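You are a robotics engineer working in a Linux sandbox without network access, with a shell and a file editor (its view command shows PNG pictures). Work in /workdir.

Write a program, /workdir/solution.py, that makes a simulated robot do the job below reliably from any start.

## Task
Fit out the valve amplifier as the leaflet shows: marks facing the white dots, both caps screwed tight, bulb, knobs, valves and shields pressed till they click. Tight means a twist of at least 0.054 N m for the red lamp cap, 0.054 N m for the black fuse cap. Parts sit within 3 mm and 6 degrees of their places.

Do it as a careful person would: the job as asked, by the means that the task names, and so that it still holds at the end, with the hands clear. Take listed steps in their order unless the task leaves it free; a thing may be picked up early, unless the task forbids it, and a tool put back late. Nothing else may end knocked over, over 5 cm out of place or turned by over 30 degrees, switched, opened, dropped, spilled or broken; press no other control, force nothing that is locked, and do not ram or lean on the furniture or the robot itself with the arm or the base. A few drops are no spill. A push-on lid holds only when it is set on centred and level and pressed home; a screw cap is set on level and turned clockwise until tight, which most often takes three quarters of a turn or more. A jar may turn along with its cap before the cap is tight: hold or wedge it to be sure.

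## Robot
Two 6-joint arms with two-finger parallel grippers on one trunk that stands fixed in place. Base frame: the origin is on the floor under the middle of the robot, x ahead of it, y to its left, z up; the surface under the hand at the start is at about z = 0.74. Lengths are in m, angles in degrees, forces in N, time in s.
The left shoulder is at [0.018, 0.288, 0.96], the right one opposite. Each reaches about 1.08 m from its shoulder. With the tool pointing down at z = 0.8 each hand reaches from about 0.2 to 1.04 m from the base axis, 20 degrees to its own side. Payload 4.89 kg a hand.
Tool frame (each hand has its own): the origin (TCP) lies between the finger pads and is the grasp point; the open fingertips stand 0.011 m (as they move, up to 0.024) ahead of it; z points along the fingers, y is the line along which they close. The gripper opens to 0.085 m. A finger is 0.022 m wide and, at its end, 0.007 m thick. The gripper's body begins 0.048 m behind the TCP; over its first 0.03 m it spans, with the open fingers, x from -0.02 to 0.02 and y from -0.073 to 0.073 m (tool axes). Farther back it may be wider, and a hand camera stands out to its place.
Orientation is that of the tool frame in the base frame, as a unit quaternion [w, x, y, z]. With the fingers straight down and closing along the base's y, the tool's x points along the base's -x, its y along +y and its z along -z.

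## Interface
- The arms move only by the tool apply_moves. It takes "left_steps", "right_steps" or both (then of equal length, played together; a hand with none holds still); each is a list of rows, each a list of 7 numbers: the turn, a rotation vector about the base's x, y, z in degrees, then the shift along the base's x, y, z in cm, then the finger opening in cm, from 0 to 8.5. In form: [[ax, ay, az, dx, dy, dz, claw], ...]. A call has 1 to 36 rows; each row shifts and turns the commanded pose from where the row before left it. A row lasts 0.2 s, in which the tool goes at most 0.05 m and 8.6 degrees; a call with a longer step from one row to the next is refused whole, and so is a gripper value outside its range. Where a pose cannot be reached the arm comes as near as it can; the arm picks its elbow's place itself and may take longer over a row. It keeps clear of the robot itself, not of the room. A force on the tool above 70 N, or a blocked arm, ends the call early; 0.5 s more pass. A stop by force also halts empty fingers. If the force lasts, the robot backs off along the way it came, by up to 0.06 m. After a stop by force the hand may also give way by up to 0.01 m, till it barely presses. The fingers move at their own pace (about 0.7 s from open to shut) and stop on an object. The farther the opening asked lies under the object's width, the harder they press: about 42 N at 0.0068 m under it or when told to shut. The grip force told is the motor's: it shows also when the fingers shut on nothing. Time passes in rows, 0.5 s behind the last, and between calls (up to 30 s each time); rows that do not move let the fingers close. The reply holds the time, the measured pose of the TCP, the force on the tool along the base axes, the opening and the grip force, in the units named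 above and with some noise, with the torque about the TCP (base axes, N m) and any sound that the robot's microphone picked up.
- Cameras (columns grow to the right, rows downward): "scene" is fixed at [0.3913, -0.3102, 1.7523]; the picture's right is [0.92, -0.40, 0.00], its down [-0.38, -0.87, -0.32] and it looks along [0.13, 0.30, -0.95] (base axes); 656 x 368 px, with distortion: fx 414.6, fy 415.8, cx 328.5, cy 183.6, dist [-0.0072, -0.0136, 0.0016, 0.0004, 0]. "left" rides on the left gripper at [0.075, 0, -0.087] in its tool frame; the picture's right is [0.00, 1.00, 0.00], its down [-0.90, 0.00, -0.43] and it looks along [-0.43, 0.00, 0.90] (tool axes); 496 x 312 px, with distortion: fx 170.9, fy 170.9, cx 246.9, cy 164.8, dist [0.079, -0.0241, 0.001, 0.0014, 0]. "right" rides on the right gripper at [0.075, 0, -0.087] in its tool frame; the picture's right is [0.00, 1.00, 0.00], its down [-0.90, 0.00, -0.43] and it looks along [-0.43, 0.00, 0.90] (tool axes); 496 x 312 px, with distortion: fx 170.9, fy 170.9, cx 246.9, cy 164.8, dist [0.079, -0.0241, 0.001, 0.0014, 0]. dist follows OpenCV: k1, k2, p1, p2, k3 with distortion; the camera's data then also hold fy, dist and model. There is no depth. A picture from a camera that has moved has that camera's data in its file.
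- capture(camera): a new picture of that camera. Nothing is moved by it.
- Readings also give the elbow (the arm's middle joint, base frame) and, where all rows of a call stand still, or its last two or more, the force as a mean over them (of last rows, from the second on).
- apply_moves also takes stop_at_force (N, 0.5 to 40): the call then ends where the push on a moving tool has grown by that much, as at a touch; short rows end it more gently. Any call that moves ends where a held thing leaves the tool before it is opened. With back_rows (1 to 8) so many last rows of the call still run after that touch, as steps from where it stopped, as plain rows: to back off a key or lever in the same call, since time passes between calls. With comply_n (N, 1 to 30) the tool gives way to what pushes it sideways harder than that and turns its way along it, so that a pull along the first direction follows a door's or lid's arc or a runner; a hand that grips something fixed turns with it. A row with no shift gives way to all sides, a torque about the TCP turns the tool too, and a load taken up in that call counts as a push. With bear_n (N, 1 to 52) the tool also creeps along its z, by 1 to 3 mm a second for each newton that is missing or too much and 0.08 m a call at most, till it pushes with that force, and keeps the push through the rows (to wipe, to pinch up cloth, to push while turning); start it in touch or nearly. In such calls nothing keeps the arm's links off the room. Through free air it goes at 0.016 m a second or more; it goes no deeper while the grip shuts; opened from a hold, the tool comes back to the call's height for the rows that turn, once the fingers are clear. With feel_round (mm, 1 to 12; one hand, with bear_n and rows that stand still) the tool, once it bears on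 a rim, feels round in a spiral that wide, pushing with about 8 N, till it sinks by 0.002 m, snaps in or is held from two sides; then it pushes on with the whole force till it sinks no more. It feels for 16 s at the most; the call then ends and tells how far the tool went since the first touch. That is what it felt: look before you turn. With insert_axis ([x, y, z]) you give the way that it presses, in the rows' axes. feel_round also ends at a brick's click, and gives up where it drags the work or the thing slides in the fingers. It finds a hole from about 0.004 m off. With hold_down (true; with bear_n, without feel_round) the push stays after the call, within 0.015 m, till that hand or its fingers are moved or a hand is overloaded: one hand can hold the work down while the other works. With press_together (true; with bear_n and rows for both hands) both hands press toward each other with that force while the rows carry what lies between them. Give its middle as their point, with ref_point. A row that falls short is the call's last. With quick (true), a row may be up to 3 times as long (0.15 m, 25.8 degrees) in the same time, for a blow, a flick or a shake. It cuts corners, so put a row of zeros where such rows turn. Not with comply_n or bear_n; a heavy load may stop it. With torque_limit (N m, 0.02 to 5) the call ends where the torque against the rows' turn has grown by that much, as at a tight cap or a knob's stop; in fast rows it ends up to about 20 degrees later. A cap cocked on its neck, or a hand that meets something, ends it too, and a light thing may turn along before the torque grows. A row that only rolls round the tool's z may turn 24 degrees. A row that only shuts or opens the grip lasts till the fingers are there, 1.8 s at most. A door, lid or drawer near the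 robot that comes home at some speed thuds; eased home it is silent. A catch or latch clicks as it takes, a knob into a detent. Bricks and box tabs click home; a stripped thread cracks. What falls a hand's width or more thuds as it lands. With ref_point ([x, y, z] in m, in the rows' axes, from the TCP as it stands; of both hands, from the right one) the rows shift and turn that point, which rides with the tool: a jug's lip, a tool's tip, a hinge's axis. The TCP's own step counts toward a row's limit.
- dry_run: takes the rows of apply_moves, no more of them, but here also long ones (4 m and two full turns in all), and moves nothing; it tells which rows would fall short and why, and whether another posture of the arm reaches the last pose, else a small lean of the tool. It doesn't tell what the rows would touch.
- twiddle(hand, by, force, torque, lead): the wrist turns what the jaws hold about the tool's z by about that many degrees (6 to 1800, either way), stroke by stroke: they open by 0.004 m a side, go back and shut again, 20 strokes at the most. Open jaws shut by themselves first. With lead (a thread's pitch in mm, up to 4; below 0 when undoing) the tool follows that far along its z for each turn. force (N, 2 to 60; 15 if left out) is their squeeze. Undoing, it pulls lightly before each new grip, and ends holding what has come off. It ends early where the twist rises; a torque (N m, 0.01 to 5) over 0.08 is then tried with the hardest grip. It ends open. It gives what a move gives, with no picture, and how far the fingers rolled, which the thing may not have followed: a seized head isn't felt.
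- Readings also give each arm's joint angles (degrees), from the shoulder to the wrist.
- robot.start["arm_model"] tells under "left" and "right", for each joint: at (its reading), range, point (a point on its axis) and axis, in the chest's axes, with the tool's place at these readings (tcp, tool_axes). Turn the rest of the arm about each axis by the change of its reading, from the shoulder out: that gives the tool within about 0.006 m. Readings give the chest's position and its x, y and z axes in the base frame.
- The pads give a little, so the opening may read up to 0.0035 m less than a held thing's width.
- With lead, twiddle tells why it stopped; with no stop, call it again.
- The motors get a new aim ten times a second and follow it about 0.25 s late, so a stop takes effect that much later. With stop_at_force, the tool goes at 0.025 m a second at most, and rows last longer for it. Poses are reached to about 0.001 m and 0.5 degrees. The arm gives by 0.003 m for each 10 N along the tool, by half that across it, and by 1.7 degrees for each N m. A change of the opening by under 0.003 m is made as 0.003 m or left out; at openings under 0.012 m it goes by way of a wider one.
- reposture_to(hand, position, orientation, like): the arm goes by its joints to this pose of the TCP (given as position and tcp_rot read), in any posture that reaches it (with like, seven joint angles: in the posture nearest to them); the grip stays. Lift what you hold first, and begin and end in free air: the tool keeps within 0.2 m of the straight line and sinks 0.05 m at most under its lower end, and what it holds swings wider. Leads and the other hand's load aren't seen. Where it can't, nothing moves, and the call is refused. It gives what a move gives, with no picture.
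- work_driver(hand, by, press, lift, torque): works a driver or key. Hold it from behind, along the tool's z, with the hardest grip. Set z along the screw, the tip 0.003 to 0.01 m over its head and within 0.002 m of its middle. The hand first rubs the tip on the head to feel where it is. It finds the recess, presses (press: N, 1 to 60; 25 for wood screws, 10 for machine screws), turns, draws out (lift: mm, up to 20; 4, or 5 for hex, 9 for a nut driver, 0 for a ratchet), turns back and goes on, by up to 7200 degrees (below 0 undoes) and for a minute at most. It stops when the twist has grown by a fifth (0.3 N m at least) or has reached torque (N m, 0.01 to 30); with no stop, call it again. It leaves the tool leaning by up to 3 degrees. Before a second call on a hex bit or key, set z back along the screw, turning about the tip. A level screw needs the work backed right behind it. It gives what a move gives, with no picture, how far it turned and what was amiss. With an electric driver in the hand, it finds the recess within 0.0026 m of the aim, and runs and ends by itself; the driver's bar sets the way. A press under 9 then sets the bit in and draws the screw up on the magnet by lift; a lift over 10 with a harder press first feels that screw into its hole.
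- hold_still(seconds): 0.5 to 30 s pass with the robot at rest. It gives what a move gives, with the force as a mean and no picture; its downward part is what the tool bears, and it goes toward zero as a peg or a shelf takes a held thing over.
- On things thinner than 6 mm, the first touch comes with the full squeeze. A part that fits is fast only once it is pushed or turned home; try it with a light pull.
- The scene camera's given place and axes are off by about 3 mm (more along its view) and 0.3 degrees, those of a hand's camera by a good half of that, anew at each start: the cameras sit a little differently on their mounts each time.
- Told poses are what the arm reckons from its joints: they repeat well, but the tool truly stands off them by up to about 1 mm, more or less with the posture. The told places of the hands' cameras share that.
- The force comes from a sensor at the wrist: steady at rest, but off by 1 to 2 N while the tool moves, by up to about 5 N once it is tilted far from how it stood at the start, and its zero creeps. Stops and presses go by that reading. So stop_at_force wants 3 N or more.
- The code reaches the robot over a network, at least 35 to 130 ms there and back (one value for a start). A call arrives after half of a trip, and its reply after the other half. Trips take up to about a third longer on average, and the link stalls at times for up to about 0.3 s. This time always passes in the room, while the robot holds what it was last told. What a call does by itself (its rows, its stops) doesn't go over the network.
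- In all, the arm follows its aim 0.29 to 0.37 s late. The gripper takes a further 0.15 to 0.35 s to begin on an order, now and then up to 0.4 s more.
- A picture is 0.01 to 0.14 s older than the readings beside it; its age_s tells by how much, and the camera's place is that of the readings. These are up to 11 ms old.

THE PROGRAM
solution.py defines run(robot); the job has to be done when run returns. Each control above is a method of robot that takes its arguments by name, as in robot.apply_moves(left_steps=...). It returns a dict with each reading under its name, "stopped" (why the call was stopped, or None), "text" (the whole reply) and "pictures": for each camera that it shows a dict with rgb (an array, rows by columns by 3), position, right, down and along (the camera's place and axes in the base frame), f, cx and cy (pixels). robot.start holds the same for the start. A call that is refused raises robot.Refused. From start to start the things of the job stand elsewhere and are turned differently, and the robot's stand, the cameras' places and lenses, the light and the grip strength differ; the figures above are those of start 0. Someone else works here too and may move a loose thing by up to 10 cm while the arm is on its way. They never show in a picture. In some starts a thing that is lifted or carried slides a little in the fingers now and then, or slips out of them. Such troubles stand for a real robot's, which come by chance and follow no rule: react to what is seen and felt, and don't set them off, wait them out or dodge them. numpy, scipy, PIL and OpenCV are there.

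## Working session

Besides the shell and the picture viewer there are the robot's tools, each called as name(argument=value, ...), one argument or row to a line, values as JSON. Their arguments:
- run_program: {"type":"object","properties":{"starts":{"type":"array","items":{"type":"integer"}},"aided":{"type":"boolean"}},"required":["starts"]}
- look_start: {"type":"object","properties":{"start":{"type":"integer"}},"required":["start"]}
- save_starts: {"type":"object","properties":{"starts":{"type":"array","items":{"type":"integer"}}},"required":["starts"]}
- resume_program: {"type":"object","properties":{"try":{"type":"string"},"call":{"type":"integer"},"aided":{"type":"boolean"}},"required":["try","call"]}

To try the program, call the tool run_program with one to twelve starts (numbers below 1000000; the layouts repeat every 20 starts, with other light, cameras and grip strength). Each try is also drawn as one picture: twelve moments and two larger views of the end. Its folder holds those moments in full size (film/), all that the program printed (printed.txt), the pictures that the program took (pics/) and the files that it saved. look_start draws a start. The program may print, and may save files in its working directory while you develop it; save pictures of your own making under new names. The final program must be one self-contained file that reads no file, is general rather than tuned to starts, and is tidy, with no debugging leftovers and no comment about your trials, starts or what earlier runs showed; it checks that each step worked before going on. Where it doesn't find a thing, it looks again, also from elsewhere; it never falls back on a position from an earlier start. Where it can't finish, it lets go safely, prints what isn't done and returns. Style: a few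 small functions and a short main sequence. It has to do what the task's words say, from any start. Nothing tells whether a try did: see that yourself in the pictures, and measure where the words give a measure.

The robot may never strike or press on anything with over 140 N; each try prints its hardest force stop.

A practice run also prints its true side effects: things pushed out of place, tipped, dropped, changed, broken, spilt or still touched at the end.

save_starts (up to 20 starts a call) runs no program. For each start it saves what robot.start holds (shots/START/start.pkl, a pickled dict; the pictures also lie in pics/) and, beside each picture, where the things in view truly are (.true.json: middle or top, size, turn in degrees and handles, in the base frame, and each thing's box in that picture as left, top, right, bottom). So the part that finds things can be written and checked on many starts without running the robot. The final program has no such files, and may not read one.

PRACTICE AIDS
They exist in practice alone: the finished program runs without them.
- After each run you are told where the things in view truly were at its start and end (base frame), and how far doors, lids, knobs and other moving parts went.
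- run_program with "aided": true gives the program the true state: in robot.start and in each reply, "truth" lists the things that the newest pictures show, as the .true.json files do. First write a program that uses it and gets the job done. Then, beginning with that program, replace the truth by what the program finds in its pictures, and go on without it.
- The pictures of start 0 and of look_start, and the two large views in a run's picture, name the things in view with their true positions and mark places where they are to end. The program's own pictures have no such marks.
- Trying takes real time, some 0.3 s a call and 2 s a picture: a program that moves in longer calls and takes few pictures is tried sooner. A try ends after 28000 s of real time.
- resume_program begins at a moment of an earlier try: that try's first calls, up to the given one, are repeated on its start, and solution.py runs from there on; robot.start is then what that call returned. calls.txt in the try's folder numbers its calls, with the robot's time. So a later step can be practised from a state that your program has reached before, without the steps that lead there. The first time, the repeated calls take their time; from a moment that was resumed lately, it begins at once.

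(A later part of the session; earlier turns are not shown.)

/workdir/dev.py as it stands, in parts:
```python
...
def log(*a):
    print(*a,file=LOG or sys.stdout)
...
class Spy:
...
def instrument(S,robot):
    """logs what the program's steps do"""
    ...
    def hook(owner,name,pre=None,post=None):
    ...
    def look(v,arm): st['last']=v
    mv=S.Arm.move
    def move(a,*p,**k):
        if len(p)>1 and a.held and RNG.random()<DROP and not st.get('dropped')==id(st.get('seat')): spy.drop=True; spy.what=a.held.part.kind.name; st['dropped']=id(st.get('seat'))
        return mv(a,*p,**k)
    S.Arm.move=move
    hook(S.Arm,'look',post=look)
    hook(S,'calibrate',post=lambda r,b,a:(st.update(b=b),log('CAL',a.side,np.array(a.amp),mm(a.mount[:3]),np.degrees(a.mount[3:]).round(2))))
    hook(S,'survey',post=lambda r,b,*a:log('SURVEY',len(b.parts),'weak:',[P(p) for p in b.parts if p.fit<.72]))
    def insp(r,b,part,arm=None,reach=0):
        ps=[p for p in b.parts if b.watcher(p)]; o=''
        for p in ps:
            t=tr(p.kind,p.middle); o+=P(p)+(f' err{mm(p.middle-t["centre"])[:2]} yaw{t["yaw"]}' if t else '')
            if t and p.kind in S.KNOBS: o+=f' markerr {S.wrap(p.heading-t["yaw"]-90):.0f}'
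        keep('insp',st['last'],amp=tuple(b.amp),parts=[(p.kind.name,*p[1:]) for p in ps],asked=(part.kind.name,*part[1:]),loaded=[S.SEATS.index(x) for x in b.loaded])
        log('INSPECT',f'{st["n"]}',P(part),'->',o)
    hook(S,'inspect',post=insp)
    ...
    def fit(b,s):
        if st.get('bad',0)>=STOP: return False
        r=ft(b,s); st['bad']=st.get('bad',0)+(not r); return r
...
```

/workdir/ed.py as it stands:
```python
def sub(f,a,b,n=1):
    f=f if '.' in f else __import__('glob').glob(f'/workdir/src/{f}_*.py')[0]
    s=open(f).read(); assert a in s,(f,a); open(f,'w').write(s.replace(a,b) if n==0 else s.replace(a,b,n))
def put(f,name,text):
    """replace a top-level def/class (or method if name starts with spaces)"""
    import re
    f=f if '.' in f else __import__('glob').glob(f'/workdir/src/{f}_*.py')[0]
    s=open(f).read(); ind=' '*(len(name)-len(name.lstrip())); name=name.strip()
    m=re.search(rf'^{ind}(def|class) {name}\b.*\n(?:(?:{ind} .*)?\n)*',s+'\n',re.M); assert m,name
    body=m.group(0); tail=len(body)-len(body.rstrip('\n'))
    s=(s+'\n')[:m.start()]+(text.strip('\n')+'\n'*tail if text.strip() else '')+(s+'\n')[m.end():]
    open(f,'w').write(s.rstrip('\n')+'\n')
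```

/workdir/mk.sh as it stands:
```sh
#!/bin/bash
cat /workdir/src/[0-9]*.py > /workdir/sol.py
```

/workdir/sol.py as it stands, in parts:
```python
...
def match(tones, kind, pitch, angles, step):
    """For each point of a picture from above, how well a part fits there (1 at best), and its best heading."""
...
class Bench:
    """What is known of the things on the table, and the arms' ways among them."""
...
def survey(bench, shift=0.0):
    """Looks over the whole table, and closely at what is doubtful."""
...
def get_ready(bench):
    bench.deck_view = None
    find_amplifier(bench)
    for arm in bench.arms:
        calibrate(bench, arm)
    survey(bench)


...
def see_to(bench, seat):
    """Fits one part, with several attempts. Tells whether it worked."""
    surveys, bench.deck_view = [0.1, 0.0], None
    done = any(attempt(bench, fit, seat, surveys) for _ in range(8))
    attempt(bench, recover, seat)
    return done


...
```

```bash
cd /workdir && grep -v '^  #' runs/025_start2/log.txt | cut -c1-200 | head -14; for d in runs/022_start42 runs/023_start62 runs/020_start2; do grep -v '^  #' $d/log.txt | cut -c1-200 | head -8; done
```

```text
CAL left [ 0.5961 -0.0399 -0.0863] [   2.   -30.6 -113.5] [-0.08  0.07  0.15]
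CAL right [ 0.5958 -0.0398 -0.1392] [   1.7  -29.6 -111.8] [-0.16 -0.18  0.21]
INSPECT 1 fuse [ 0.497 -0.223] h0 fit0.65 wood -> fuse [ 0.498 -0.222] h0 fit0.95 wood err[-0.  1.] yaw-95.0
INSPECT 2 small valve [0.51  0.221] h0 fit0.65 wood -> 
INSPECT 3 small valve [0.57  0.221] h0 fit0.65 wood -> 
INSPECT 4 small valve [0.63  0.221] h0 fit0.65 wood -> 
SURVEY 17 weak: []
INSPECT 5 small valve [0.584 0.267] h337 fit0.76 -> small valve [0.587 0.267] h-25 fit0.81 err[-0.2 -0.3] yaw-25.0
PICK left small valve [0.587 0.267] h-25 fit0.81 yaw155 tilt25 open25.8
HELD small valve 20.8 [-10.7  -0.   15. ]
LAY small valve
INSPECT 6 small valve [ 0.436 -0.028] h135 fit1.00 -> small valve [ 0.438 -0.025] h135 fit0.86 err[0.6 1.6] yaw45.0
INSPECT 7 rectifier [ 0.387 -0.131] h101 fit0.93 -> rectifier [ 0.388 -0.132] h101 fit0.93 err[ 1.6 -3.7] yaw-78.0
PICK right rectifier [ 0.388 -0.132] h101 fit0.93 yaw131 tilt0 open64.3
CAL left [ 0.5954 -0.0395  0.1598] [   1.   -28.2 -112.8] [-0.06  0.14 -0.02]
CAL right [ 0.5956 -0.0401 -0.074 ] [   1.3  -31.9 -110.8] [-0.17 -0.06  0.18]
INSPECT 1 fuse [ 0.496 -0.223] h0 fit0.65 wood -> fuse [ 0.497 -0.222] h0 fit0.95 wood err[-0.9  0.5] yaw-95.0
INSPECT 2 small valve [0.51 0.22] h0 fit0.65 wood -> 
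INSPECT 3 small valve [0.57 0.22] h0 fit0.65 wood -> 
INSPECT 4 small valve [0.63 0.22] h0 fit0.65 wood -> 
SURVEY 17 weak: []
FIT 0 fuse call 59 t 153.1
CAL left [ 0.5959 -0.0394  0.0165] [   0.7  -32.9 -110.1] [ 0.13 -0.08 -0.02]
CAL right [ 0.5958 -0.0394  0.1717] [  -0.6  -31.8 -113.4] [-0.15  0.03 -0.06]
INSPECT 1 fuse [ 0.497 -0.223] h0 fit0.65 wood -> fuse [ 0.498 -0.222] h0 fit0.95 wood err[-0.4  0.5] yaw-95.0
INSPECT 2 small valve [0.51  0.221] h0 fit0.65 wood -> 
INSPECT 3 small valve [0.57  0.221] h0 fit0.65 wood -> 
INSPECT 4 small valve [0.63  0.221] h0 fit0.65 wood -> 
SURVEY 17 weak: []
FIT 0 fuse call 59 t 158.8
CAL left [ 0.5961 -0.0399 -0.1335] [   2.   -31.1 -113.7] [-0.2   0.06  0.22]
CAL right [ 0.5958 -0.0398 -0.0959] [   1.7  -29.4 -111.7] [-0.14 -0.18  0.18]
INSPECT 1 fuse [ 0.497 -0.222] h0 fit0.65 wood -> fuse [ 0.498 -0.222] h0 fit0.95 wood err[-0.1  1. ] yaw-95.0
INSPECT 2 small valve [0.51  0.221] h0 fit0.65 wood -> 
INSPECT 3 small valve [0.57  0.221] h0 fit0.65 wood -> 
INSPECT 4 small valve [0.63  0.221] h0 fit0.65 wood -> 
SURVEY 17 weak: []
FIT 0 fuse call 59 t 156.3
```

```bash
cd /workdir && python3 - <<'E'
from ed import *
sub('6',"[0.1, 0.0], None","[0.1, 0.05, 0.0], None")
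E
./mk.sh; cp wrap.py solution.py; cat solution.py
cat > summ.py <<'E'
# one line per start: troubles and outcome
import sys,glob,re,collections
for d in sorted(glob.glob(f'runs/{sys.argv[1]}_start*'),key=lambda d:int(d.split('start')[1])):
    L=[l for l in open(d+'/log.txt') if l.startswith('SAYS')]
    c=collections.Counter(re.sub(r' call \d+\n','',l[5:]).replace('Trouble: ','') for l in L if 'way round' not in l and 'test drop' not in l)
    print(d.split('start')[1],dict(c),'nudges',sum(l.startswith('ROLL') for l in open(d+'/log.txt')),'surveys',sum(l.startswith('SURVEY') for l in open(d+'/log.txt')))
E
```

```text
import sys; sys.path.insert(0,'/workdir')
import dev, sol
def run(robot):
    sol.run(dev.instrument(sol,robot))
```

run_program(
  starts=[122,142,112,113,114,115,116,117,118,119],
  aided=true,
)

```text
start 122: the program ran to its end; ended at 2198 s after 883 calls; force stops 0; side effects: none; picture: runs/026_start122/film.png
truly, at the start (base frame, m): mains fuse middle [0.498, -0.223, 0.761], turned -95.0 degrees; small valve middle [0.587, 0.267, 0.75], turned -25.0 degrees; valve shield middle [0.625, -0.244, 0.755], turned -65.0 degrees; small valve middle [0.705, 0.194, 0.75], turned -82.0 degrees; valve shield middle [0.411, -0.229, 0.755], turned 8.0 degrees; small valve middle [0.539, 0.124, 0.75], turned -174.0 degrees; valve shield middle [0.701, -0.254, 0.755], turned -148.0 degrees; power valve middle [0.414, 0.232, 0.756], turned 114.0 degrees; power valve middle [0.381, 0.032, 0.756], turned 131.0 degrees; rectifier valve middle [0.386, -0.128, 0.756], turned -78.0 degrees; cream amplifier knob middle [0.455, -0.095, 0.749], turned 162.0 degrees; black amplifier knob middle [0.448, -0.151, 0.749], turned 153.0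 degrees; black amplifier knob middle [0.544, -0.315, 0.749], turned -165.0 degrees; black amplifier knob middle [0.463, -0.005, 0.749], turned 141.0 degrees; cream amplifier knob middle [0.731, -0.156, 0.749], turned 35.0 degrees; pilot bulb middle [0.398, -0.348, 0.745], turned -69.0 degrees
truly, at the end (base frame, m): small valve middle [0.596, 0.038, 0.818], turned -169.0 degrees; valve shield middle [0.596, 0.038, 0.82], turned 165.0 degrees; small valve middle [0.596, 0.084, 0.818], turned -176.0 degrees; valve shield middle [0.596, -0.008, 0.82], turned -177.0 degrees; small valve middle [0.596, -0.008, 0.818], turned -144.0 degrees; valve shield middle [0.596, 0.084, 0.82], turned 165.0 degrees; power valve middle [0.596, -0.111, 0.833], turned -90.0 degrees; power valve middle [0.596, -0.06, 0.833], turned -88.0 degrees; rectifier valve middle [0.596, -0.164, 0.839], turned -89.0 degrees; cream amplifier knob middle [0.54, -0.082, 0.802], turned -92.0 degrees; black amplifier knob middle [0.54, 0.002, 0.802], turned -90.0 degrees; black amplifier knob middle [0.54, 0.044, 0.802], turned -89.0 degrees; black amplifier knob middle [0.54, -0.04, 0.802], turned -89.0 degrees; cream amplifier knob middle [0.54, 0.086, 0.802], turned -90.0 degrees; red lamp cap middle [0.54, -0.125, 0.81], turned 93.0 degrees; black fuse cap middle [0.54, -0.168, 0.815], turned 95.0 degrees
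The amplifier is fitted out.

start 142: the program ran to its end; ended at 2093 s after 886 calls; force stops 0; side effects: none; picture: runs/026_start142/film.png
truly, at the start (base frame, m): mains fuse middle [0.498, -0.223, 0.761], turned -95.0 degrees; small valve middle [0.587, 0.267, 0.75], turned -25.0 degrees; valve shield middle [0.625, -0.244, 0.755], turned -65.0 degrees; small valve middle [0.705, 0.194, 0.75], turned -82.0 degrees; valve shield middle [0.411, -0.229, 0.755], turned 8.0 degrees; small valve middle [0.539, 0.124, 0.75], turned -174.0 degrees; valve shield middle [0.701, -0.254, 0.755], turned -148.0 degrees; power valve middle [0.414, 0.232, 0.756], turned 114.0 degrees; power valve middle [0.381, 0.032, 0.756], turned 131.0 degrees; rectifier valve middle [0.386, -0.128, 0.756], turned -78.0 degrees; cream amplifier knob middle [0.455, -0.095, 0.749], turned 162.0 degrees; black amplifier knob middle [0.448, -0.151, 0.749], turned 153.0 degrees; black amplifier knob middle [0.544, -0.315, 0.749], turned -165.0 degrees; black amplifier knob middle [0.463, -0.005, 0.749], turned 141.0 degrees; cream amplifier knob middle [0.731, -0.156, 0.749], turned 35.0 degrees; pilot bulb middle [0.398, -0.348, 0.745], turned -69.0 degrees
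truly, at the end (base frame, m): small valve middle [0.596, 0.038, 0.818], turned 168.0 degrees; valve shield middle [0.596, -0.008, 0.82], turned -165.0 degrees; small valve middle [0.596, 0.084, 0.818], turned -175.0 degrees; valve shield middle [0.596, 0.084, 0.82], turned -179.0 degrees; small valve middle [0.596, -0.008, 0.818], turned 147.0 degrees; valve shield middle [0.596, 0.038, 0.82], turned 164.0 degrees; power valve middle [0.596, -0.111, 0.833], turned -90.0 degrees; power valve middle [0.596, -0.06, 0.833], turned -89.0 degrees; rectifier valve middle [0.596, -0.164, 0.839], turned -88.0 degrees; cream amplifier knob middle [0.54, -0.082, 0.802], turned -91.0 degrees; black amplifier knob middle [0.54, -0.04, 0.802], turned -90.0 degrees; black amplifier knob middle [0.54, 0.044, 0.802], turned -90.0 degrees; black amplifier knob middle [0.54, 0.002, 0.802], turned -90.0 degrees; cream amplifier knob middle [0.54, 0.086, 0.802], turned -89.0 degrees; red lamp cap middle [0.54, -0.125, 0.81], turned 94.0 degrees; black fuse cap middle [0.54, -0.168, 0.815], turned 92.0 degrees
The amplifier is fitted out.

start 112: the program ran to its end; ended at 2155 s after 872 calls; force stops 0; side effects: none; picture: runs/026_start112/film.png
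truly, at the start (base frame, m): mains fuse middle [0.572, -0.201, 0.761], turned -93.0 degrees; small valve middle [0.673, 0.429, 0.75], turned -150.0 degrees; valve shield middle [0.443, 0.031, 0.755], turned 88.0 degrees; small valve middle [0.725, 0.215, 0.75], turned -154.0 degrees; valve shield middle [0.771, -0.203, 0.755], turned -165.0 degrees; small valve middle [0.415, 0.257, 0.75], turned 44.0 degrees; valve shield middle [0.466, -0.099, 0.755], turned -175.0 degrees; power valve middle [0.708, 0.307, 0.756], turned 124.0 degrees; power valve middle [0.596, 0.465, 0.756], turned 1.0 degrees; rectifier valve middle [0.463, 0.378, 0.756], turned 29.0 degrees; cream amplifier knob middle [0.396, -0.067, 0.749], turned -170.0 degrees; black amplifier knob middle [0.448, 0.089, 0.749], turned 9.0 degrees; black amplifier knob middle [0.375, -0.238, 0.749], turned -175.0 degrees; black amplifier knob middle [0.414, -0.145, 0.749], turned -27.0 degrees; cream amplifier knob middle [0.523, 0.398, 0.749], turned 33.0 degrees; pilot bulb middle [0.636, -0.128, 0.745], turned -37.0 degrees
truly, at the end (base frame, m): small valve middle [0.596, 0.092, 0.818], turned -146.0 degrees; valve shield middle [0.596, 0.184, 0.82], turned -177.0 degrees; small valve middle [0.596, 0.138, 0.818], turned -170.0 degrees; valve shield middle [0.596, 0.092, 0.82], turned -163.0 degrees; small valve middle [0.596, 0.184, 0.818], turned 179.0 degrees; valve shield middle [0.596, 0.138, 0.819], turned 165.0 degrees; power valve middle [0.596, 0.04, 0.833], turned -89.0 degrees; power valve middle [0.595, -0.011, 0.833], turned -90.0 degrees; rectifier valve middle [0.596, -0.064, 0.839], turned -90.0 degrees; cream amplifier knob middle [0.54, 0.186, 0.802], turned -90.0 degrees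; black amplifier knob middle [0.54, 0.102, 0.802], turned -90.0 degrees; black amplifier knob middle [0.54, 0.144, 0.802], turned -90.0 degrees; black amplifier knob middle [0.54, 0.06, 0.802], turned -91.0 degrees; cream amplifier knob middle [0.54, 0.018, 0.802], turned -90.0 degrees; red lamp cap middle [0.54, -0.025, 0.81], turned 93.0 degrees; black fuse cap middle [0.54, -0.068, 0.815], turned 92.0 degrees
Trouble: the fingers did not find the lamp cap
The amplifier is fitted out.

start 113: the program ran to its end; ended at 2217 s after 871 calls; force stops 0; side effects: none; picture: runs/026_start113/film.png
truly, at the start (base frame, m): small valve middle [0.606, 0.382, 0.75], turned -152.0 degrees; valve shield middle [0.736, -0.192, 0.755], turned -119.0 degrees; small valve middle [0.66, 0.407, 0.75], turned 15.0 degrees; valve shield middle [0.926, -0.24, 0.755], turned 152.0 degrees; small valve middle [0.539, 0.196, 0.75], turned 4.0 degrees; valve shield middle [0.657, -0.23, 0.755], turned 98.0 degrees; power valve middle [0.76, 0.27, 0.756], turned 138.0 degrees; power valve middle [0.516, 0.291, 0.756], turned 156.0 degrees; rectifier valve middle [0.474, -0.022, 0.756], turned 17.0 degrees; cream amplifier knob middle [0.488, 0.04, 0.749], turned 25.0 degrees; black amplifier knob middle [0.822, 0.187, 0.749], turned 11.0 degrees; black amplifier knob middle [0.561, -0.046, 0.749], turned -168.0 degrees; black amplifier knob middle [0.561, -0.185, 0.749], turned -149.0 degrees; cream amplifier knob middle [0.837, 0.061, 0.749], turned -17.0 degrees; pilot bulb middle [0.836, -0.054, 0.745], turned -168.0 degrees; red lamp cap middle [0.548, -0.131, 0.75], turned -62.0 degrees
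truly, at the end (base frame, m): small valve middle [0.696, 0.184, 0.818], turned -180.0 degrees; valve shield middle [0.696, 0.138, 0.82], turned 168.0 degrees; small valve middle [0.696, 0.138, 0.818], turned -178.0 degrees; valve shield middle [0.696, 0.092, 0.82], turned 165.0 degrees; small valve middle [0.696, 0.092, 0.818], turned 168.0 degrees; valve shield middle [0.696, 0.184, 0.82], turned -165.0 degrees; power valve middle [0.696, 0.04, 0.833], turned -90.0 degrees; power valve middle [0.696, -0.011, 0.833], turned -88.0 degrees; rectifier valve middle [0.697, -0.064, 0.839], turned -88.0 degrees; cream amplifier knob middle [0.64, 0.018, 0.802], turned -90.0 degrees; black amplifier knob middle [0.64, 0.06, 0.802], turned -91.0 degrees; black amplifier knob middle [0.64, 0.144, 0.802], turned -90.0 degrees; black amplifier knob middle [0.64, 0.102, 0.802], turned -90.0 degrees; cream amplifier knob middle [0.64, 0.186, 0.802], turned -90.0 degrees; red lamp cap middle [0.64, -0.025, 0.81], turned 93.0 degrees; black fuse cap middle [0.64, -0.068, 0.815], turned 92.0 degrees
The amplifier is fitted out.

start 114: the program ran to its end; ended at 2174 s after 920 calls; force stops 0; side effects: none; picture: runs/026_start114/film.png
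truly, at the start (base frame, m): mains fuse middle [0.703, -0.225, 0.761], turned -105.0 degrees; small valve middle [0.75, 0.27, 0.75], turned 41.0 degrees; valve shield middle [0.544, -0.228, 0.755], turned 151.0 degrees; small valve middle [0.724, 0.332, 0.75], turned -78.0 degrees; valve shield middle [0.783, 0.026, 0.755], turned -168.0 degrees; small valve middle [0.456, 0.243, 0.75], turned 176.0 degrees; valve shield middle [0.796, -0.308, 0.755], turned 84.0 degrees; power valve middle [0.492, 0.122, 0.756], turned -102.0 degrees; power valve middle [0.683, 0.34, 0.756], turned -8.0 degrees; rectifier valve middle [0.779, 0.18, 0.756], turned 136.0 degrees; cream amplifier knob middle [0.626, -0.182, 0.749], turned -129.0 degrees; black amplifier knob middle [0.444, 0.16, 0.749], turned -163.0 degrees; black amplifier knob middle [0.448, -0.3, 0.749], turned -62.0 degrees; black amplifier knob middle [0.527, 0.336, 0.749], turned 167.0 degrees; cream amplifier knob middle [0.452, -0.164, 0.749], turned 77.0 degrees; pilot bulb middle [0.434, -0.214, 0.745], turned 156.0 degrees
truly, at the end (base frame, m): small valve middle [0.646, 0.135, 0.818], turned 178.0 degrees; valve shield middle [0.646, 0.088, 0.82], turned -163.0 degrees; small valve middle [0.646, 0.042, 0.818], turned -168.0 degrees; valve shield middle [0.646, 0.042, 0.82], turned -165.0 degrees; small valve middle [0.646, 0.088, 0.818], turned -168.0 degrees; valve shield middle [0.646, 0.134, 0.82], turned -165.0 degrees; power valve middle [0.646, -0.061, 0.833], turned -89.0 degrees; power valve middle [0.646, -0.01, 0.833], turned -91.0 degrees; rectifier valve middle [0.646, -0.114, 0.839], turned -90.0 degrees; cream amplifier knob middle [0.59, -0.032, 0.802], turned -88.0 degrees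; black amplifier knob middle [0.59, 0.052, 0.802], turned -89.0 degrees; black amplifier knob middle [0.59, 0.094, 0.802], turned -90.0 degrees; black amplifier knob middle [0.59, 0.01, 0.802], turned -90.0 degrees; cream amplifier knob middle [0.59, 0.136, 0.802], turned -90.0 degrees; red lamp cap middle [0.59, -0.075, 0.81], turned 93.0 degrees; black fuse cap middle [0.59, -0.118, 0.815], turned 97.0 degrees
Trouble: the fingers did not find the fuse cap
Trouble: the shield does not go in
The amplifier is fitted out.

start 115: the program ran to its end; ended at 1805 s after 760 calls; force stops 0; side effects: none; picture: runs/026_start115/film.png
truly, at the start (base frame, m): mains fuse middle [0.678, -0.169, 0.761], turned -96.0 degrees; small valve middle [0.444, 0.29, 0.75], turned -135.0 degrees; valve shield middle [0.657, -0.107, 0.755], turned -71.0 degrees; small valve middle [0.541, 0.414, 0.75], turned -179.0 degrees; valve shield middle [0.412, 0.005, 0.755], turned 73.0 degrees; small valve middle [0.692, 0.436, 0.75], turned -171.0 degrees; valve shield middle [0.559, -0.108, 0.755], turned -42.0 degrees; power valve middle [0.62, 0.424, 0.755], turned -129.0 degrees; power valve middle [0.424, 0.353, 0.756], turned 122.0 degrees; rectifier valve middle [0.714, 0.312, 0.756], turned 31.0 degrees; cream amplifier knob middle [0.45, -0.145, 0.749], turned -101.0 degrees; black amplifier knob middle [0.433, 0.182, 0.749], turned 48.0 degrees; black amplifier knob middle [0.466, 0.125, 0.749], turned -123.0 degrees; black amplifier knob middle [0.442, 0.455, 0.749], turned -116.0 degrees; cream amplifier knob middle [0.408, -0.072, 0.749], turned 13.0 degrees; pilot bulb middle [0.821, -0.196, 0.745], turned -63.0 degrees
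truly, at the end (base frame, m): small valve middle [0.596, 0.188, 0.818], turned -179.0 degrees; valve shield middle [0.596, 0.188, 0.82], turned 178.0 degrees; small valve middle [0.596, 0.142, 0.818], turned -168.0 degrees; valve shield middle [0.596, 0.234, 0.82], turned 177.0 degrees; small valve middle [0.596, 0.234, 0.818], turned -165.0 degrees; valve shield middle [0.596, 0.142, 0.82], turned -165.0 degrees; power valve middle [0.596, 0.09, 0.832], turned -90.0 degrees; power valve middle [0.596, 0.039, 0.833], turned -91.0 degrees; rectifier valve middle [0.596, -0.014, 0.839], turned -90.0 degrees; cream amplifier knob middle [0.54, 0.068, 0.802], turned -90.0 degrees; black amplifier knob middle [0.54, 0.194, 0.802], turned -90.0 degrees; black amplifier knob middle [0.54, 0.152, 0.802], turned -90.0 degrees; black amplifier knob middle [0.54, 0.11, 0.802], turned -90.0 degrees; cream amplifier knob middle [0.54, 0.236, 0.802], turned -91.0 degrees; red lamp cap middle [0.54, 0.025, 0.81], turned 168.0 degrees; black fuse cap middle [0.54, -0.018, 0.815], turned 93.0 degrees
Trouble: the fingers did not find the lamp cap
The amplifier is fitted out.

start 116: the program ran to its end; ended at 2075 s after 902 calls; force stops 0; side effects: none; picture: runs/026_start116/film.png
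truly, at the start (base frame, m): mains fuse middle [0.636, -0.391, 0.761], turned -62.0 degrees; small valve middle [0.42, 0.16, 0.75], turned 112.0 degrees; valve shield middle [0.529, -0.305, 0.755], turned -104.0 degrees; small valve middle [0.396, 0.061, 0.75], turned -85.0 degrees; valve shield middle [0.448, -0.143, 0.755], turned -96.0 degrees; small valve middle [0.453, 0.21, 0.75], turned -135.0 degrees; valve shield middle [0.746, -0.116, 0.755], turned -135.0 degrees; power valve middle [0.674, 0.231, 0.756], turned -109.0 degrees; power valve middle [0.716, 0.177, 0.756], turned 63.0 degrees; rectifier valve middle [0.724, -0.038, 0.756], turned 84.0 degrees; cream amplifier knob middle [0.674, -0.302, 0.749], turned 102.0 degrees; black amplifier knob middle [0.399, -0.066, 0.749], turned -92.0 degrees; black amplifier knob middle [0.461, -0.2, 0.749], turned -168.0 degrees; black amplifier knob middle [0.446, -0.01, 0.749], turned -115.0 degrees; cream amplifier knob middle [0.384, -0.29, 0.749], turned 164.0 degrees; pilot bulb middle [0.456, -0.268, 0.745], turned -171.0 degrees
truly, at the end (base frame, m): small valve middle [0.596, -0.012, 0.818], turned -166.0 degrees; valve shield middle [0.596, -0.012, 0.82], turned -164.0 degrees; small valve middle [0.596, 0.034, 0.818], turned -178.0 degrees; valve shield middle [0.596, 0.034, 0.82], turned 164.0 degrees; small valve middle [0.596, -0.058, 0.818], turned 170.0 degrees; valve shield middle [0.596, -0.058, 0.82], turned -161.0 degrees; power valve middle [0.596, -0.161, 0.833], turned -91.0 degrees; power valve middle [0.596, -0.11, 0.833], turned -90.0 degrees; rectifier valve middle [0.597, -0.214, 0.839], turned -89.0 degrees; cream amplifier knob middle [0.54, -0.132, 0.802], turned -90.0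 degrees; black amplifier knob middle [0.54, -0.006, 0.802], turned -89.0 degrees; black amplifier knob middle [0.54, -0.09, 0.802], turned -89.0 degrees; black amplifier knob middle [0.54, -0.048, 0.802], turned -90.0 degrees; cream amplifier knob middle [0.54, 0.036, 0.802], turned -89.0 degrees; red lamp cap middle [0.54, -0.175, 0.81], turned 93.0 degrees; black fuse cap middle [0.54, -0.218, 0.815], turned 91.0 degrees
Trouble: the arm was stopped on its way: stopped in row 1 (right hand): the held thing left the tool; the commanded pose is now the measured one
The amplifier is fitted out.

start 117: the program ran to its end; ended at 2017 s after 860 calls; force stops 0; side effects: none; picture: runs/026_start117/film.png
truly, at the start (base frame, m): mains fuse middle [0.629, -0.145, 0.761], turned -85.0 degrees; small valve middle [0.764, 0.316, 0.75], turned -37.0 degrees; valve shield middle [0.436, -0.057, 0.755], turned 60.0 degrees; small valve middle [0.719, 0.126, 0.75], turned 91.0 degrees; valve shield middle [0.38, -0.221, 0.755], turned -147.0 degrees; small valve middle [0.555, 0.366, 0.751], turned 83.0 degrees; valve shield middle [0.535, -0.201, 0.755], turned 127.0 degrees; power valve middle [0.696, 0.364, 0.755], turned 104.0 degrees; power valve middle [0.747, 0.403, 0.756], turned -172.0 degrees; rectifier valve middle [0.44, 0.268, 0.756], turned 43.0 degrees; cream amplifier knob middle [0.737, -0.059, 0.749], turned -113.0 degrees; black amplifier knob middle [0.442, 0.114, 0.749], turned 29.0 degrees; black amplifier knob middle [0.376, -0.143, 0.749], turned 73.0 degrees; black amplifier knob middle [0.447, 0.328, 0.749], turned 30.0 degrees; cream amplifier knob middle [0.424, -0.146, 0.749], turned 2.0 degrees; pilot bulb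 middle [0.512, -0.117, 0.745], turned -87.0 degrees
truly, at the end (base frame, m): small valve middle [0.596, 0.092, 0.818], turned -123.0 degrees; valve shield middle [0.596, 0.184, 0.82], turned 175.0 degrees; small valve middle [0.596, 0.184, 0.818], turned -145.0 degrees; valve shield middle [0.596, 0.092, 0.82], turned -167.0 degrees; small valve middle [0.596, 0.138, 0.818], turned 77.0 degrees; valve shield middle [0.596, 0.138, 0.82], turned -165.0 degrees; power valve middle [0.596, 0.04, 0.833], turned -89.0 degrees; power valve middle [0.596, -0.011, 0.832], turned -89.0 degrees; rectifier valve middle [0.596, -0.064, 0.839], turned -90.0 degrees; cream amplifier knob middle [0.54, 0.186, 0.802], turned -90.0 degrees; black amplifier knob middle [0.54, 0.102, 0.802], turned -90.0 degrees; black amplifier knob middle [0.54, 0.06, 0.802], turned -90.0 degrees; black amplifier knob middle [0.54, 0.144, 0.802], turned -91.0 degrees; cream amplifier knob middle [0.54, 0.018, 0.802], turned -90.0 degrees; red lamp cap middle [0.54, -0.025, 0.81], turned 93.0 degrees; black fuse cap middle [0.54, -0.068, 0.815], turned 90.0 degrees
The amplifier is fitted out.

start 118: the program ran to its end; ended at 2009 s after 786 calls; force stops 0; side effects: none; picture: runs/026_start118/film.png
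truly, at the start (base frame, m): mains fuse middle [0.623, -0.084, 0.761], turned -110.0 degrees; small valve middle [0.394, 0.317, 0.75], turned 73.0 degrees; valve shield middle [0.795, -0.143, 0.755], turned 102.0 degrees; small valve middle [0.448, 0.38, 0.75], turned 87.0 degrees; valve shield middle [0.739, -0.079, 0.755], turned 0.0 degrees; small valve middle [0.694, 0.405, 0.75], turned -165.0 degrees; valve shield middle [0.526, -0.138, 0.755], turned -100.0 degrees; power valve middle [0.431, 0.142, 0.755], turned -162.0 degrees; power valve middle [0.763, 0.336, 0.756], turned -164.0 degrees; rectifier valve middle [0.63, 0.437, 0.756], turned 11.0 degrees; cream amplifier knob middle [0.45, 0.3, 0.749], turned -133.0 degrees; black amplifier knob middle [0.415, 0.033, 0.749], turned 125.0 degrees; black amplifier knob middle [0.465, 0.024, 0.749], turned -16.0 degrees; black amplifier knob middle [0.472, -0.076, 0.749], turned -18.0 degrees; cream amplifier knob middle [0.436, -0.141, 0.749], turned -92.0 degrees; pilot bulb middle [0.436, -0.191, 0.745], turned -178.0 degrees
truly, at the end (base frame, m): small valve middle [0.596, 0.234, 0.818], turned 177.0 degrees; valve shield middle [0.596, 0.188, 0.82], turned -167.0 degrees; small valve middle [0.596, 0.188, 0.818], turned -180.0 degrees; valve shield middle [0.596, 0.142, 0.82], turned 165.0 degrees; small valve middle [0.596, 0.142, 0.818], turned 171.0 degrees; valve shield middle [0.596, 0.234, 0.82], turned 164.0 degrees; power valve middle [0.596, 0.039, 0.833], turned -89.0 degrees; power valve middle [0.596, 0.09, 0.833], turned -91.0 degrees; rectifier valve middle [0.596, -0.014, 0.839], turned -89.0 degrees; cream amplifier knob middle [0.54, 0.236, 0.802], turned -90.0 degrees; black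 amplifier knob middle [0.54, 0.194, 0.802], turned -90.0 degrees; black amplifier knob middle [0.54, 0.152, 0.802], turned -90.0 degrees; black amplifier knob middle [0.54, 0.11, 0.802], turned -91.0 degrees; cream amplifier knob middle [0.54, 0.068, 0.802], turned -91.0 degrees; red lamp cap middle [0.54, 0.025, 0.81], turned 95.0 degrees; black fuse cap middle [0.54, -0.018, 0.815], turned 93.0 degrees
The amplifier is fitted out.

start 119: the program ran to its end; ended at 1969 s after 840 calls; force stops 0; side effects: none; picture: runs/026_start119/film.png
truly, at the start (base frame, m): mains fuse middle [0.669, -0.26, 0.761], turned -65.0 degrees; small valve middle [0.683, 0.292, 0.75], turned 115.0 degrees; valve shield middle [0.509, -0.164, 0.755], turned 113.0 degrees; small valve middle [0.768, 0.189, 0.75], turned 106.0 degrees; valve shield middle [0.542, -0.334, 0.755], turned 129.0 degrees; small valve middle [0.755, 0.25, 0.75], turned 6.0 degrees; valve shield middle [0.467, -0.328, 0.755], turned 39.0 degrees; power valve middle [0.481, 0.269, 0.756], turned 21.0 degrees; power valve middle [0.791, 0.127, 0.756], turned -74.0 degrees; rectifier valve middle [0.437, -0.033, 0.756], turned 150.0 degrees; cream amplifier knob middle [0.497, 0.081, 0.749], turned 111.0 degrees; black amplifier knob middle [0.527, -0.048, 0.749], turned -98.0 degrees; black amplifier knob middle [0.789, 0.038, 0.749], turned 117.0 degrees; black amplifier knob middle [0.446, 0.052, 0.749], turned 169.0 degrees; cream amplifier knob middle [0.584, -0.263, 0.749], turned -152.0 degrees; pilot bulb middle [0.609, -0.334, 0.745], turned -102.0 degrees
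truly, at the end (base frame, m): small valve middle [0.646, 0.084, 0.818], turned 176.0 degrees; valve shield middle [0.646, -0.008, 0.82], turned -151.0 degrees; small valve middle [0.646, -0.008, 0.818], turned 169.0 degrees; valve shield middle [0.646, 0.038, 0.82], turned -166.0 degrees; small valve middle [0.646, 0.038, 0.818], turned -178.0 degrees; valve shield middle [0.646, 0.084, 0.82], turned -177.0 degrees; power valve middle [0.646, -0.111, 0.833], turned -89.0 degrees; power valve middle [0.646, -0.06, 0.832], turned -89.0 degrees; rectifier valve middle [0.646, -0.164, 0.839], turned -89.0 degrees; cream amplifier knob middle [0.59, 0.086, 0.802], turned -90.0 degrees; black amplifier knob middle [0.59, 0.002, 0.802], turned -91.0 degrees; black amplifier knob middle [0.59, 0.044, 0.802], turned -90.0 degrees; black amplifier knob middle [0.59, -0.04, 0.802], turned -90.0 degrees; cream amplifier knob middle [0.59, -0.082, 0.802], turned -90.0 degrees; red lamp cap middle [0.59, -0.125, 0.81], turned 93.0 degrees; black fuse cap middle [0.59, -0.168, 0.815], turned 99.0 degrees
Trouble: the rectifier has slid in the fingers
The amplifier is fitted out.
```

```bash
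cd /workdir && cp sol.py sol_v2.py; python3 summ.py 026; f(){ grep -v '^  #' runs/026_start$1/log.txt | cut -c1-230 | grep -v '^STAYS'; }; f 115 | sed -n '/^FIT 3 /,/^FIT 4 /p'; f 119 | sed -n '/^FIT 15 /,/^FIT 16 /p' | grep -v STRIPE; f 114 | grep -B4 -A6 'does not go in'; f 122 | sed -n '/^FIT 11 /,/^FIT 12 /p'; f 142 | sed -n '/^FIT 11 /,/^FIT 12 /p'
```

```text
112 {'the fingers did not find the lamp cap': 1, 'The amplifier is fitted out.': 1} nudges 0 surveys 1
113 {'The amplifier is fitted out.': 1} nudges 0 surveys 3
114 {'the fingers did not find the fuse cap': 1, 'the shield does not go in': 1, 'The amplifier is fitted out.': 1} nudges 0 surveys 2
115 {'the fingers did not find the lamp cap': 1, 'The amplifier is fitted out.': 1} nudges 0 surveys 1
116 {'the arm was stopped on its way: stopped in row 1 (right hand): the held thing left the tool; the commanded pose is now the measured one': 1, 'The amplifier is fitted out.': 1} nudges 0 surveys 1
117 {'The amplifier is fitted out.': 1} nudges 0 surveys 1
118 {'The amplifier is fitted out.': 1} nudges 0 surveys 1
119 {'the rectifier has slid in the fingers': 1, 'The amplifier is fitted out.': 1} nudges 0 surveys 1
122 {'The amplifier is fitted out.': 1} nudges 0 surveys 6
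142 {'The amplifier is fitted out.': 1} nudges 0 surveys 4
FIT 3 lamp cap call 175 t 489.7
INSPECT 9 lamp cap [ 0.472 -0.077] h233 fit0.95 -> lamp cap [ 0.472 -0.077] h-121 fit0.95
PICK right lamp cap [ 0.472 -0.077] h-121 fit0.95 yaw-121 tilt45 open36.0
INSPECT 10 lamp cap [ 0.472 -0.077] h-121 fit0.95 -> 
SAYS Trouble: the fingers did not find the lamp cap call 191
INSPECT 12 lamp cap [ 0.505 -0.134] h255 fit0.90 -> lamp cap [ 0.505 -0.133] h-101 fit0.95
PICK right lamp cap [ 0.505 -0.133] h-101 fit0.95 yaw-101 tilt45 open36.0
HELD lamp cap 19.5 [14.   0.  33.7]
SET lamp cap r in5.2 touch[0.3 0.1 3.7] bear5[0.3 0.1 3.7]
TWIST 0.07 fingers rolled: 1020.0 | strokes: 7 
TWIST 0.07 fingers rolled: 39.0 | strokes: 2 | stopped: the twist at the wrist ro 
TWIST 0.07 fingers rolled: 1.0 | strokes: 2 | stopped: the twist at the wrist ros 
TIPS lamp cap touch 0.3 
TWIST 0.1 fingers rolled: 1.0 | strokes: 2 | stopped: the twist at the wrist ros 
TIPS lamp cap touch 0.4 
DONE lamp cap
FIT 4 cream knob call 258 t 736.1
FIT 15 rectifier call 647 t 1587.7
INSPECT 48 rectifier [ 0.433 -0.032] h331 fit0.90 -> rectifier [ 0.432 -0.03 ] h-31 fit0.91 err[-5.   2.6] yaw150.0
PICK right rectifier [ 0.432 -0.03 ] h-31 fit0.91 yaw-31 tilt38 open46.6
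HELD rectifier 32.8 [49.4  0.  50.7]
SET rectifier r in10.0 touch[0.8 4.4 7.2]T(1,4,13,0)
SAYS Trouble: the rectifier has slid in the fingers call 670
LAY rectifier
INSPECT 49 rectifier [ 0.49 -0.04] h135 fit1.00 -> rectifier [ 0.491 -0.037] h137 fit0.92 err[ 2.8 -4. ] yaw45.0
INSPECT 51 rectifier [ 0.491 -0.037] h137 fit0.92 -> rectifier [ 0.491 -0.037] h135 fit0.92 err[ 3.1 -4.2] yaw45.0
PICK right rectifier [ 0.491 -0.037] h135 fit0.92 yaw135 tilt45 open46.6
HELD rectifier 32.4 [45.5  0.  57.4]
SET rectifier r in10.0 touch[-0.1  4.   7.9]T(0,5,13,0) touch[-0.1 -0.   9.8]T(0,0,10,0) bear13[-0.1 -0.1  5.9]T(0,0,6,1)
TIPS rectifier bear15 -20.2 
TIPS rectifier bear22 -24.8 *
DONE rectifier
FIT 16 power valve call 729 t 1764.1
INSPECT 39 shield [ 0.796 -0.307] h163 fit0.86 -> shield [ 0.793 -0.306] h163 fit0.87 err[-2.6  2.3] yaw84.0
PICK right shield [ 0.793 -0.306] h163 fit0.87 yaw163 tilt45 open42.6
HELD shield 29.2 [28.3 -0.  43.7]
SET shield r in4.5 touch[ 0.6 -0.  10.5]T(-1,0,5,1) bear6[0.1 0.2 7.4]T(-1,0,2,1) feel6[ 1.  -0.3  5.8]T(0,0,1,1) feel6[ 1.8 -0.   5.9]T(0,2,1,5)
SAYS Trouble: the shield does not go in call 565
LAY shield
INSPECT 40 shield [0.488 0.01 ] h135 fit1.00 -> shield [0.494 0.009] h135 fit0.90 err[ 0.1 -0.2] yaw46.0
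INSPECT 42 shield [0.494 0.009] h135 fit0.90 -> shield [0.495 0.007] h137 fit0.89 err[ 0.8 -1.5] yaw46.0
PICK left shield [0.495 0.007] h137 fit0.89 yaw137 tilt45 open42.6
HELD shield 27.9 [28.5 -0.  43.7]
SET shield l in4.5 touch[0.3 0.  0.4]T(0,0,1,0) bear6[0.3 0.  0.2]T(0,0,1,0)
FIT 11 small valve call 465 t 1266.5
INSPECT 44 small valve [0.63 0.22] h0 fit0.65 wood -> 
INSPECT 45 small valve [0.57 0.22] h0 fit0.65 wood -> 
INSPECT 46 small valve [0.51 0.22] h0 fit0.65 wood -> 
SURVEY 6 weak: []
INSPECT 47 small valve [0.63 0.22] h0 fit0.65 wood -> 
INSPECT 48 small valve [0.57 0.22] h0 fit0.65 wood -> 
INSPECT 49 small valve [0.51 0.22] h0 fit0.65 wood -> 
SURVEY 6 weak: []
SURVEY 7 weak: []
INSPECT 50 small valve [0.541 0.124] h185 fit0.77 -> small valve [0.538 0.124] h-175 fit0.78 err[-0.5  0.1] yaw-174.0
PICK left small valve [0.538 0.124] h-175 fit0.78 yaw-270 tilt7 open58.0
HELD small valve 53.6 [ -1.6 -26.4  12.7]
LAY small valve
INSPECT 51 small valve [ 0.44 -0.04] h135 fit1.00 -> small valve [ 0.443 -0.036] h135 fit0.87 err[-0.5 -0.2] yaw46.0
INSPECT 52 small valve [ 0.443 -0.036] h135 fit0.87 -> small valve [ 0.444 -0.036] h135 fit0.87 err[ 1.2 -0.2] yaw46.0
PICK right small valve [ 0.444 -0.036] h135 fit0.87 yaw135 tilt45 open34.8
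HELD small valve 20.8 [20.6 -0.  41.7]
SET small valve r in4.3 touch[0.2 4.8 6.3]*T(-0,5,6,1) touch[0.2 0.4 5.5]T(-0,1,6,1) bear17[0.4 0.3 2.3]T(-0,1,2,1)
PRESS small valve bear15 [0.4 0.3 2.3]  T(-0,1,2,1)
PRESS small valve bear22 [ 0.7  0.2 -0.7] * T(-0,0,0,0)
DONE small valve
FIT 12 shield call 607 t 1614.6
FIT 11 small valve call 431 t 1097.4
INSPECT 35 small valve [0.629 0.219] h0 fit0.65 wood -> 
INSPECT 36 small valve [0.569 0.219] h0 fit0.65 wood -> 
INSPECT 37 small valve [0.509 0.219] h0 fit0.65 wood -> 
SURVEY 6 weak: []
INSPECT 38 small valve [0.63 0.22] h0 fit0.65 wood -> 
INSPECT 39 small valve [0.57 0.22] h0 fit0.65 wood -> 
INSPECT 40 small valve [0.51 0.22] h0 fit0.65 wood -> 
SURVEY 6 weak: []
SURVEY 7 weak: []
INSPECT 41 small valve [0.54  0.125] h185 fit0.74 -> small valve [0.538 0.125] h-175 fit0.77 err[-1.1  1.2] yaw-174.0
PICK left small valve [0.538 0.125] h-175 fit0.77 yaw-90 tilt0 open58.0
HELD small valve 53.7 [ 0.4 26.6 11.3]
LAY small valve
INSPECT 42 small valve [ 0.44  -0.038] h135 fit1.00 -> small valve [ 0.442 -0.037] h135 fit0.86 err[-0.2 -0.7] yaw45.0
INSPECT 43 small valve [ 0.442 -0.037] h135 fit0.86 -> 
INSPECT 44 small valve [ 0.398 -0.034] h207 fit0.84 -> 
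INSPECT 45 small valve [ 0.382 -0.027] h219 fit0.76 -> small valve [ 0.383 -0.026] h-141 fit0.73 err[1.3 1.4] yaw-55.0
PICK right small valve [ 0.383 -0.026] h-141 fit0.73 yaw39 tilt0 open34.8
HELD small valve 20.5 [-25.9  -0.   14.8]
LAY small valve
INSPECT 46 small valve [ 0.44  -0.038] h180 fit1.00 -> small valve [ 0.437 -0.038] h-179 fit0.89 err[-1.4  1.4] yaw-91.0
PICK right small valve [ 0.437 -0.038] h-179 fit0.89 yaw-179 tilt38 open34.8
HELD small valve 20.9 [20.6  0.  37.1]
SET small valve r in4.3 touch[-0.2  3.8  7.7]*T(-0,4,7,1) touch[-0.1  0.5  5.7]T(-0,1,6,1) bear17[0.1 0.2 3.3]T(-0,1,4,1)
PRESS small valve bear15 [0.1 0.2 3.1]  T(-0,1,3,1)
PRESS small valve bear22 [ 0.4 -0.  -0.9] * T(-0,0,0,0)
DONE small valve
FIT 12 shield call 597 t 1493.9
```

```bash
cd /workdir && python3 - <<'E'
import glob,re,numpy as np,collections
D=collections.defaultdict(list); E=collections.defaultdict(list)
for f in glob.glob('runs/02[1236]_start*/log.txt'):
    for l in open(f):
        m=re.match(r'SET (small valve|rectifier|power valve) \w in[\d.]+ touch\[([^\]]*)\]',l)
        if m: D[m[1]].append(float(m[2].split()[2]))
        m=re.match(r'INSPECT.*-> ([a-z ]+) \[[^\]]*\] h(-?\d+) fit([\d.]+) err\[([^\]]*)\]',l)
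        if m:
            e=np.array(m[4].split(),float); h=np.radians(float(m[2])); E[m[1]].append([e@[np.cos(h),np.sin(h)],e@[-np.sin(h),np.cos(h)],float(m[3])])
for k,v in D.items(): print(k,len(v),np.percentile(v,[0,5,25,50,75,95,100]).round(1))
for k,v in E.items(): v=np.array(v); print(k,len(v),'along',np.percentile(v[:,0],[1,10,50,90,99]).round(1),'across',np.percentile(v[:,1],[1,50,99]).round(1),'fit',np.percentile(v[:,2],[1,10,50]).round(2))
E
python3 - <<'E'
import re
s=open('/workdir/dev.py').read()
s=s.replace("    hook(S,'survey',","""    hook(S.Bench,'take_in',pre=lambda b,vs,*a:len(vs)>1 and (st.update(sv=st.get('sv',0)+1),pickle.dump(dict(views=[(v.picture,tuple(v.pose),v.opening,v.at,v.axes) for v in vs],amp=tuple(b.amp),leaflet=tuple(b.leaflet),loaded=[S.SEATS.index(x) for x in b.loaded]),open(f'survey_{st["sv"]}.pkl','wb'))))
    hook(S,'survey',""",1)
open('/workdir/dev.py','w').write(s)
E
cat > solution.py <<'E'
import sys; sys.path.insert(0,'/workdir')
import dev, sol
def run(robot):
    b=sol.Bench(dev.instrument(sol,robot)); sol.get_ready(b)
    for s in (.05,.1): sol.survey(b,s)
E
```

```text
small valve 106 [ 4.4  6.1  6.8  7.4  7.7  8.3 12.4]
rectifier 37 [7.2 7.5 8.1 8.5 8.9 9.3 9.6]
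power valve 65 [ 9.5 10.  10.5 11.  11.6 12.2 14.8]
bulb 81 along [-1.5 -0.8 -0.1  0.8 14.4] across [-1.4  0.1  7.7] fit [0.62 0.65 0.92]
lamp cap 56 along [-9.9 -1.  -0.3  0.3  0.8] across [-1.3 -0.   1.3] fit [0.91 0.93 0.94]
cream knob 110 along [-1.8 -1.3 -0.4  0.4  0.9] across [-1.7 -0.1  1.4] fit [0.62 0.64 0.89]
black knob 141 along [-1.6 -0.7 -0.1  0.6  1.2] across [-1.5 -0.1  1.2] fit [0.84 0.88 0.91]
small valve 288 along [-1.9 -1.   0.   1.  10.9] across [-3.  -0.1  1.7] fit [0.65 0.75 0.85]
shield 305 along [-3.6 -2.7 -0.7  2.3  3.5] across [-2.3  0.8  2.8] fit [0.81 0.87 0.89]
rectifier 70 along [-5.9 -5.3 -4.5 -3.7 -3.4] across [-1.4 -0.2  1. ] fit [0.87 0.9  0.92]
power valve 258 along [-3.5 -2.5 -1.5 -0.9 -0.4] across [-4.6 -0.   4.8] fit [0.63 0.64 0.76]
fuse cap 9 along [-1.  -0.6  0.5  1.   1.1] across [-2.1 -0.4  1.3] fit [0.69 0.7  0.88]
fuse 36 along [-0.4 -0.2  0.2  0.5  0.8] across [-0.1  0.5  1.1] fit [0.87 0.88 0.9 ]
```

run_program(
  starts=[2,22],
  aided=true,
)

```text
start 2: the program ran to its end; ended at 351 s after 126 calls; force stops 0; side effects: none; picture: runs/027_start2/film.png
truly, at the start (base frame, m): mains fuse middle [0.498, -0.223, 0.761], turned -95.0 degrees; small valve middle [0.587, 0.267, 0.75], turned -25.0 degrees; valve shield middle [0.625, -0.244, 0.755], turned -65.0 degrees; small valve middle [0.705, 0.194, 0.75], turned -82.0 degrees; valve shield middle [0.411, -0.229, 0.755], turned 8.0 degrees; small valve middle [0.539, 0.124, 0.75], turned -174.0 degrees; valve shield middle [0.701, -0.254, 0.755], turned -148.0 degrees; power valve middle [0.414, 0.232, 0.756], turned 114.0 degrees; power valve middle [0.381, 0.032, 0.756], turned 131.0 degrees; rectifier valve middle [0.386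, -0.128, 0.756], turned -78.0 degrees; cream amplifier knob middle [0.455, -0.095, 0.749], turned 162.0 degrees; black amplifier knob middle [0.448, -0.151, 0.749], turned 153.0 degrees; black amplifier knob middle [0.544, -0.315, 0.749], turned -165.0 degrees; black amplifier knob middle [0.463, -0.005, 0.749], turned 141.0 degrees; cream amplifier knob middle [0.731, -0.156, 0.749], turned 35.0 degrees; pilot bulb middle [0.398, -0.348, 0.745], turned -69.0 degrees
truly, at the end (base frame, m): mains fuse middle [0.498, -0.223, 0.761], turned -95.0 degrees; small valve middle [0.587, 0.267, 0.75], turned -25.0 degrees; valve shield middle [0.625, -0.244, 0.755], turned -65.0 degrees; small valve middle [0.705, 0.194, 0.75], turned -82.0 degrees; valve shield middle [0.411, -0.229, 0.755], turned 8.0 degrees; small valve middle [0.539, 0.124, 0.75], turned -174.0 degrees; valve shield middle [0.701, -0.254, 0.755], turned -148.0 degrees; power valve middle [0.414, 0.232, 0.756], turned 114.0 degrees; power valve middle [0.381, 0.032, 0.756], turned 131.0 degrees; rectifier valve middle [0.386, -0.128, 0.756], turned -78.0 degrees; cream amplifier knob middle [0.455, -0.095, 0.749], turned 162.0 degrees; black amplifier knob middle [0.448, -0.151, 0.749], turned 153.0 degrees; black amplifier knob middle [0.544, -0.315, 0.749], turned -165.0 degrees; black amplifier knob middle [0.463, -0.005, 0.749], turned 141.0 degrees; cream amplifier knob middle [0.731, -0.156, 0.749], turned 35.0 degrees; pilot bulb middle [0.398, -0.348, 0.745], turned -69.0 degrees

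start 22: the program ran to its end; ended at 354 s after 126 calls; force stops 0; side effects: none; picture: runs/027_start22/film.png
truly, at the start (base frame, m): mains fuse middle [0.498, -0.223, 0.761], turned -95.0 degrees; small valve middle [0.587, 0.267, 0.75], turned -25.0 degrees; valve shield middle [0.625, -0.244, 0.755], turned -65.0 degrees; small valve middle [0.705, 0.194, 0.75], turned -82.0 degrees; valve shield middle [0.411, -0.229, 0.755], turned 8.0 degrees; small valve middle [0.539, 0.124, 0.75], turned -174.0 degrees; valve shield middle [0.701, -0.254, 0.755], turned -148.0 degrees; power valve middle [0.414, 0.232, 0.756], turned 114.0 degrees; power valve middle [0.381, 0.032, 0.756], turned 131.0 degrees; rectifier valve middle [0.386, -0.128, 0.756], turned -78.0 degrees; cream amplifier knob middle [0.455, -0.095, 0.749], turned 162.0 degrees; black amplifier knob middle [0.448, -0.151, 0.749], turned 153.0 degrees; black amplifier knob middle [0.544, -0.315, 0.749], turned -165.0 degrees; black amplifier knob middle [0.463, -0.005, 0.749], turned 141.0 degrees; cream amplifier knob middle [0.731, -0.156, 0.749], turned 35.0 degrees; pilot bulb middle [0.398, -0.348, 0.745], turned -69.0 degrees
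truly, at the end (base frame, m): mains fuse middle [0.498, -0.223, 0.761], turned -95.0 degrees; small valve middle [0.587, 0.267, 0.75], turned -25.0 degrees; valve shield middle [0.625, -0.244, 0.755], turned -65.0 degrees; small valve middle [0.705, 0.194, 0.75], turned -82.0 degrees; valve shield middle [0.411, -0.229, 0.755], turned 8.0 degrees; small valve middle [0.539, 0.124, 0.75], turned -174.0 degrees; valve shield middle [0.701, -0.254, 0.755], turned -148.0 degrees; power valve middle [0.414, 0.232, 0.756], turned 114.0 degrees; power valve middle [0.381, 0.032, 0.756], turned 131.0 degrees; rectifier valve middle [0.386, -0.128, 0.756], turned -78.0 degrees; cream amplifier knob middle [0.455, -0.095, 0.749], turned 162.0 degrees; black amplifier knob middle [0.448, -0.151, 0.749], turned 153.0 degrees; black amplifier knob middle [0.544, -0.315, 0.749], turned -165.0 degrees; black amplifier knob middle [0.463, -0.005, 0.749], turned 141.0 degrees; cream amplifier knob middle [0.731, -0.156, 0.749], turned 35.0 degrees; pilot bulb middle [0.398, -0.348, 0.745], turned -69.0 degrees
```

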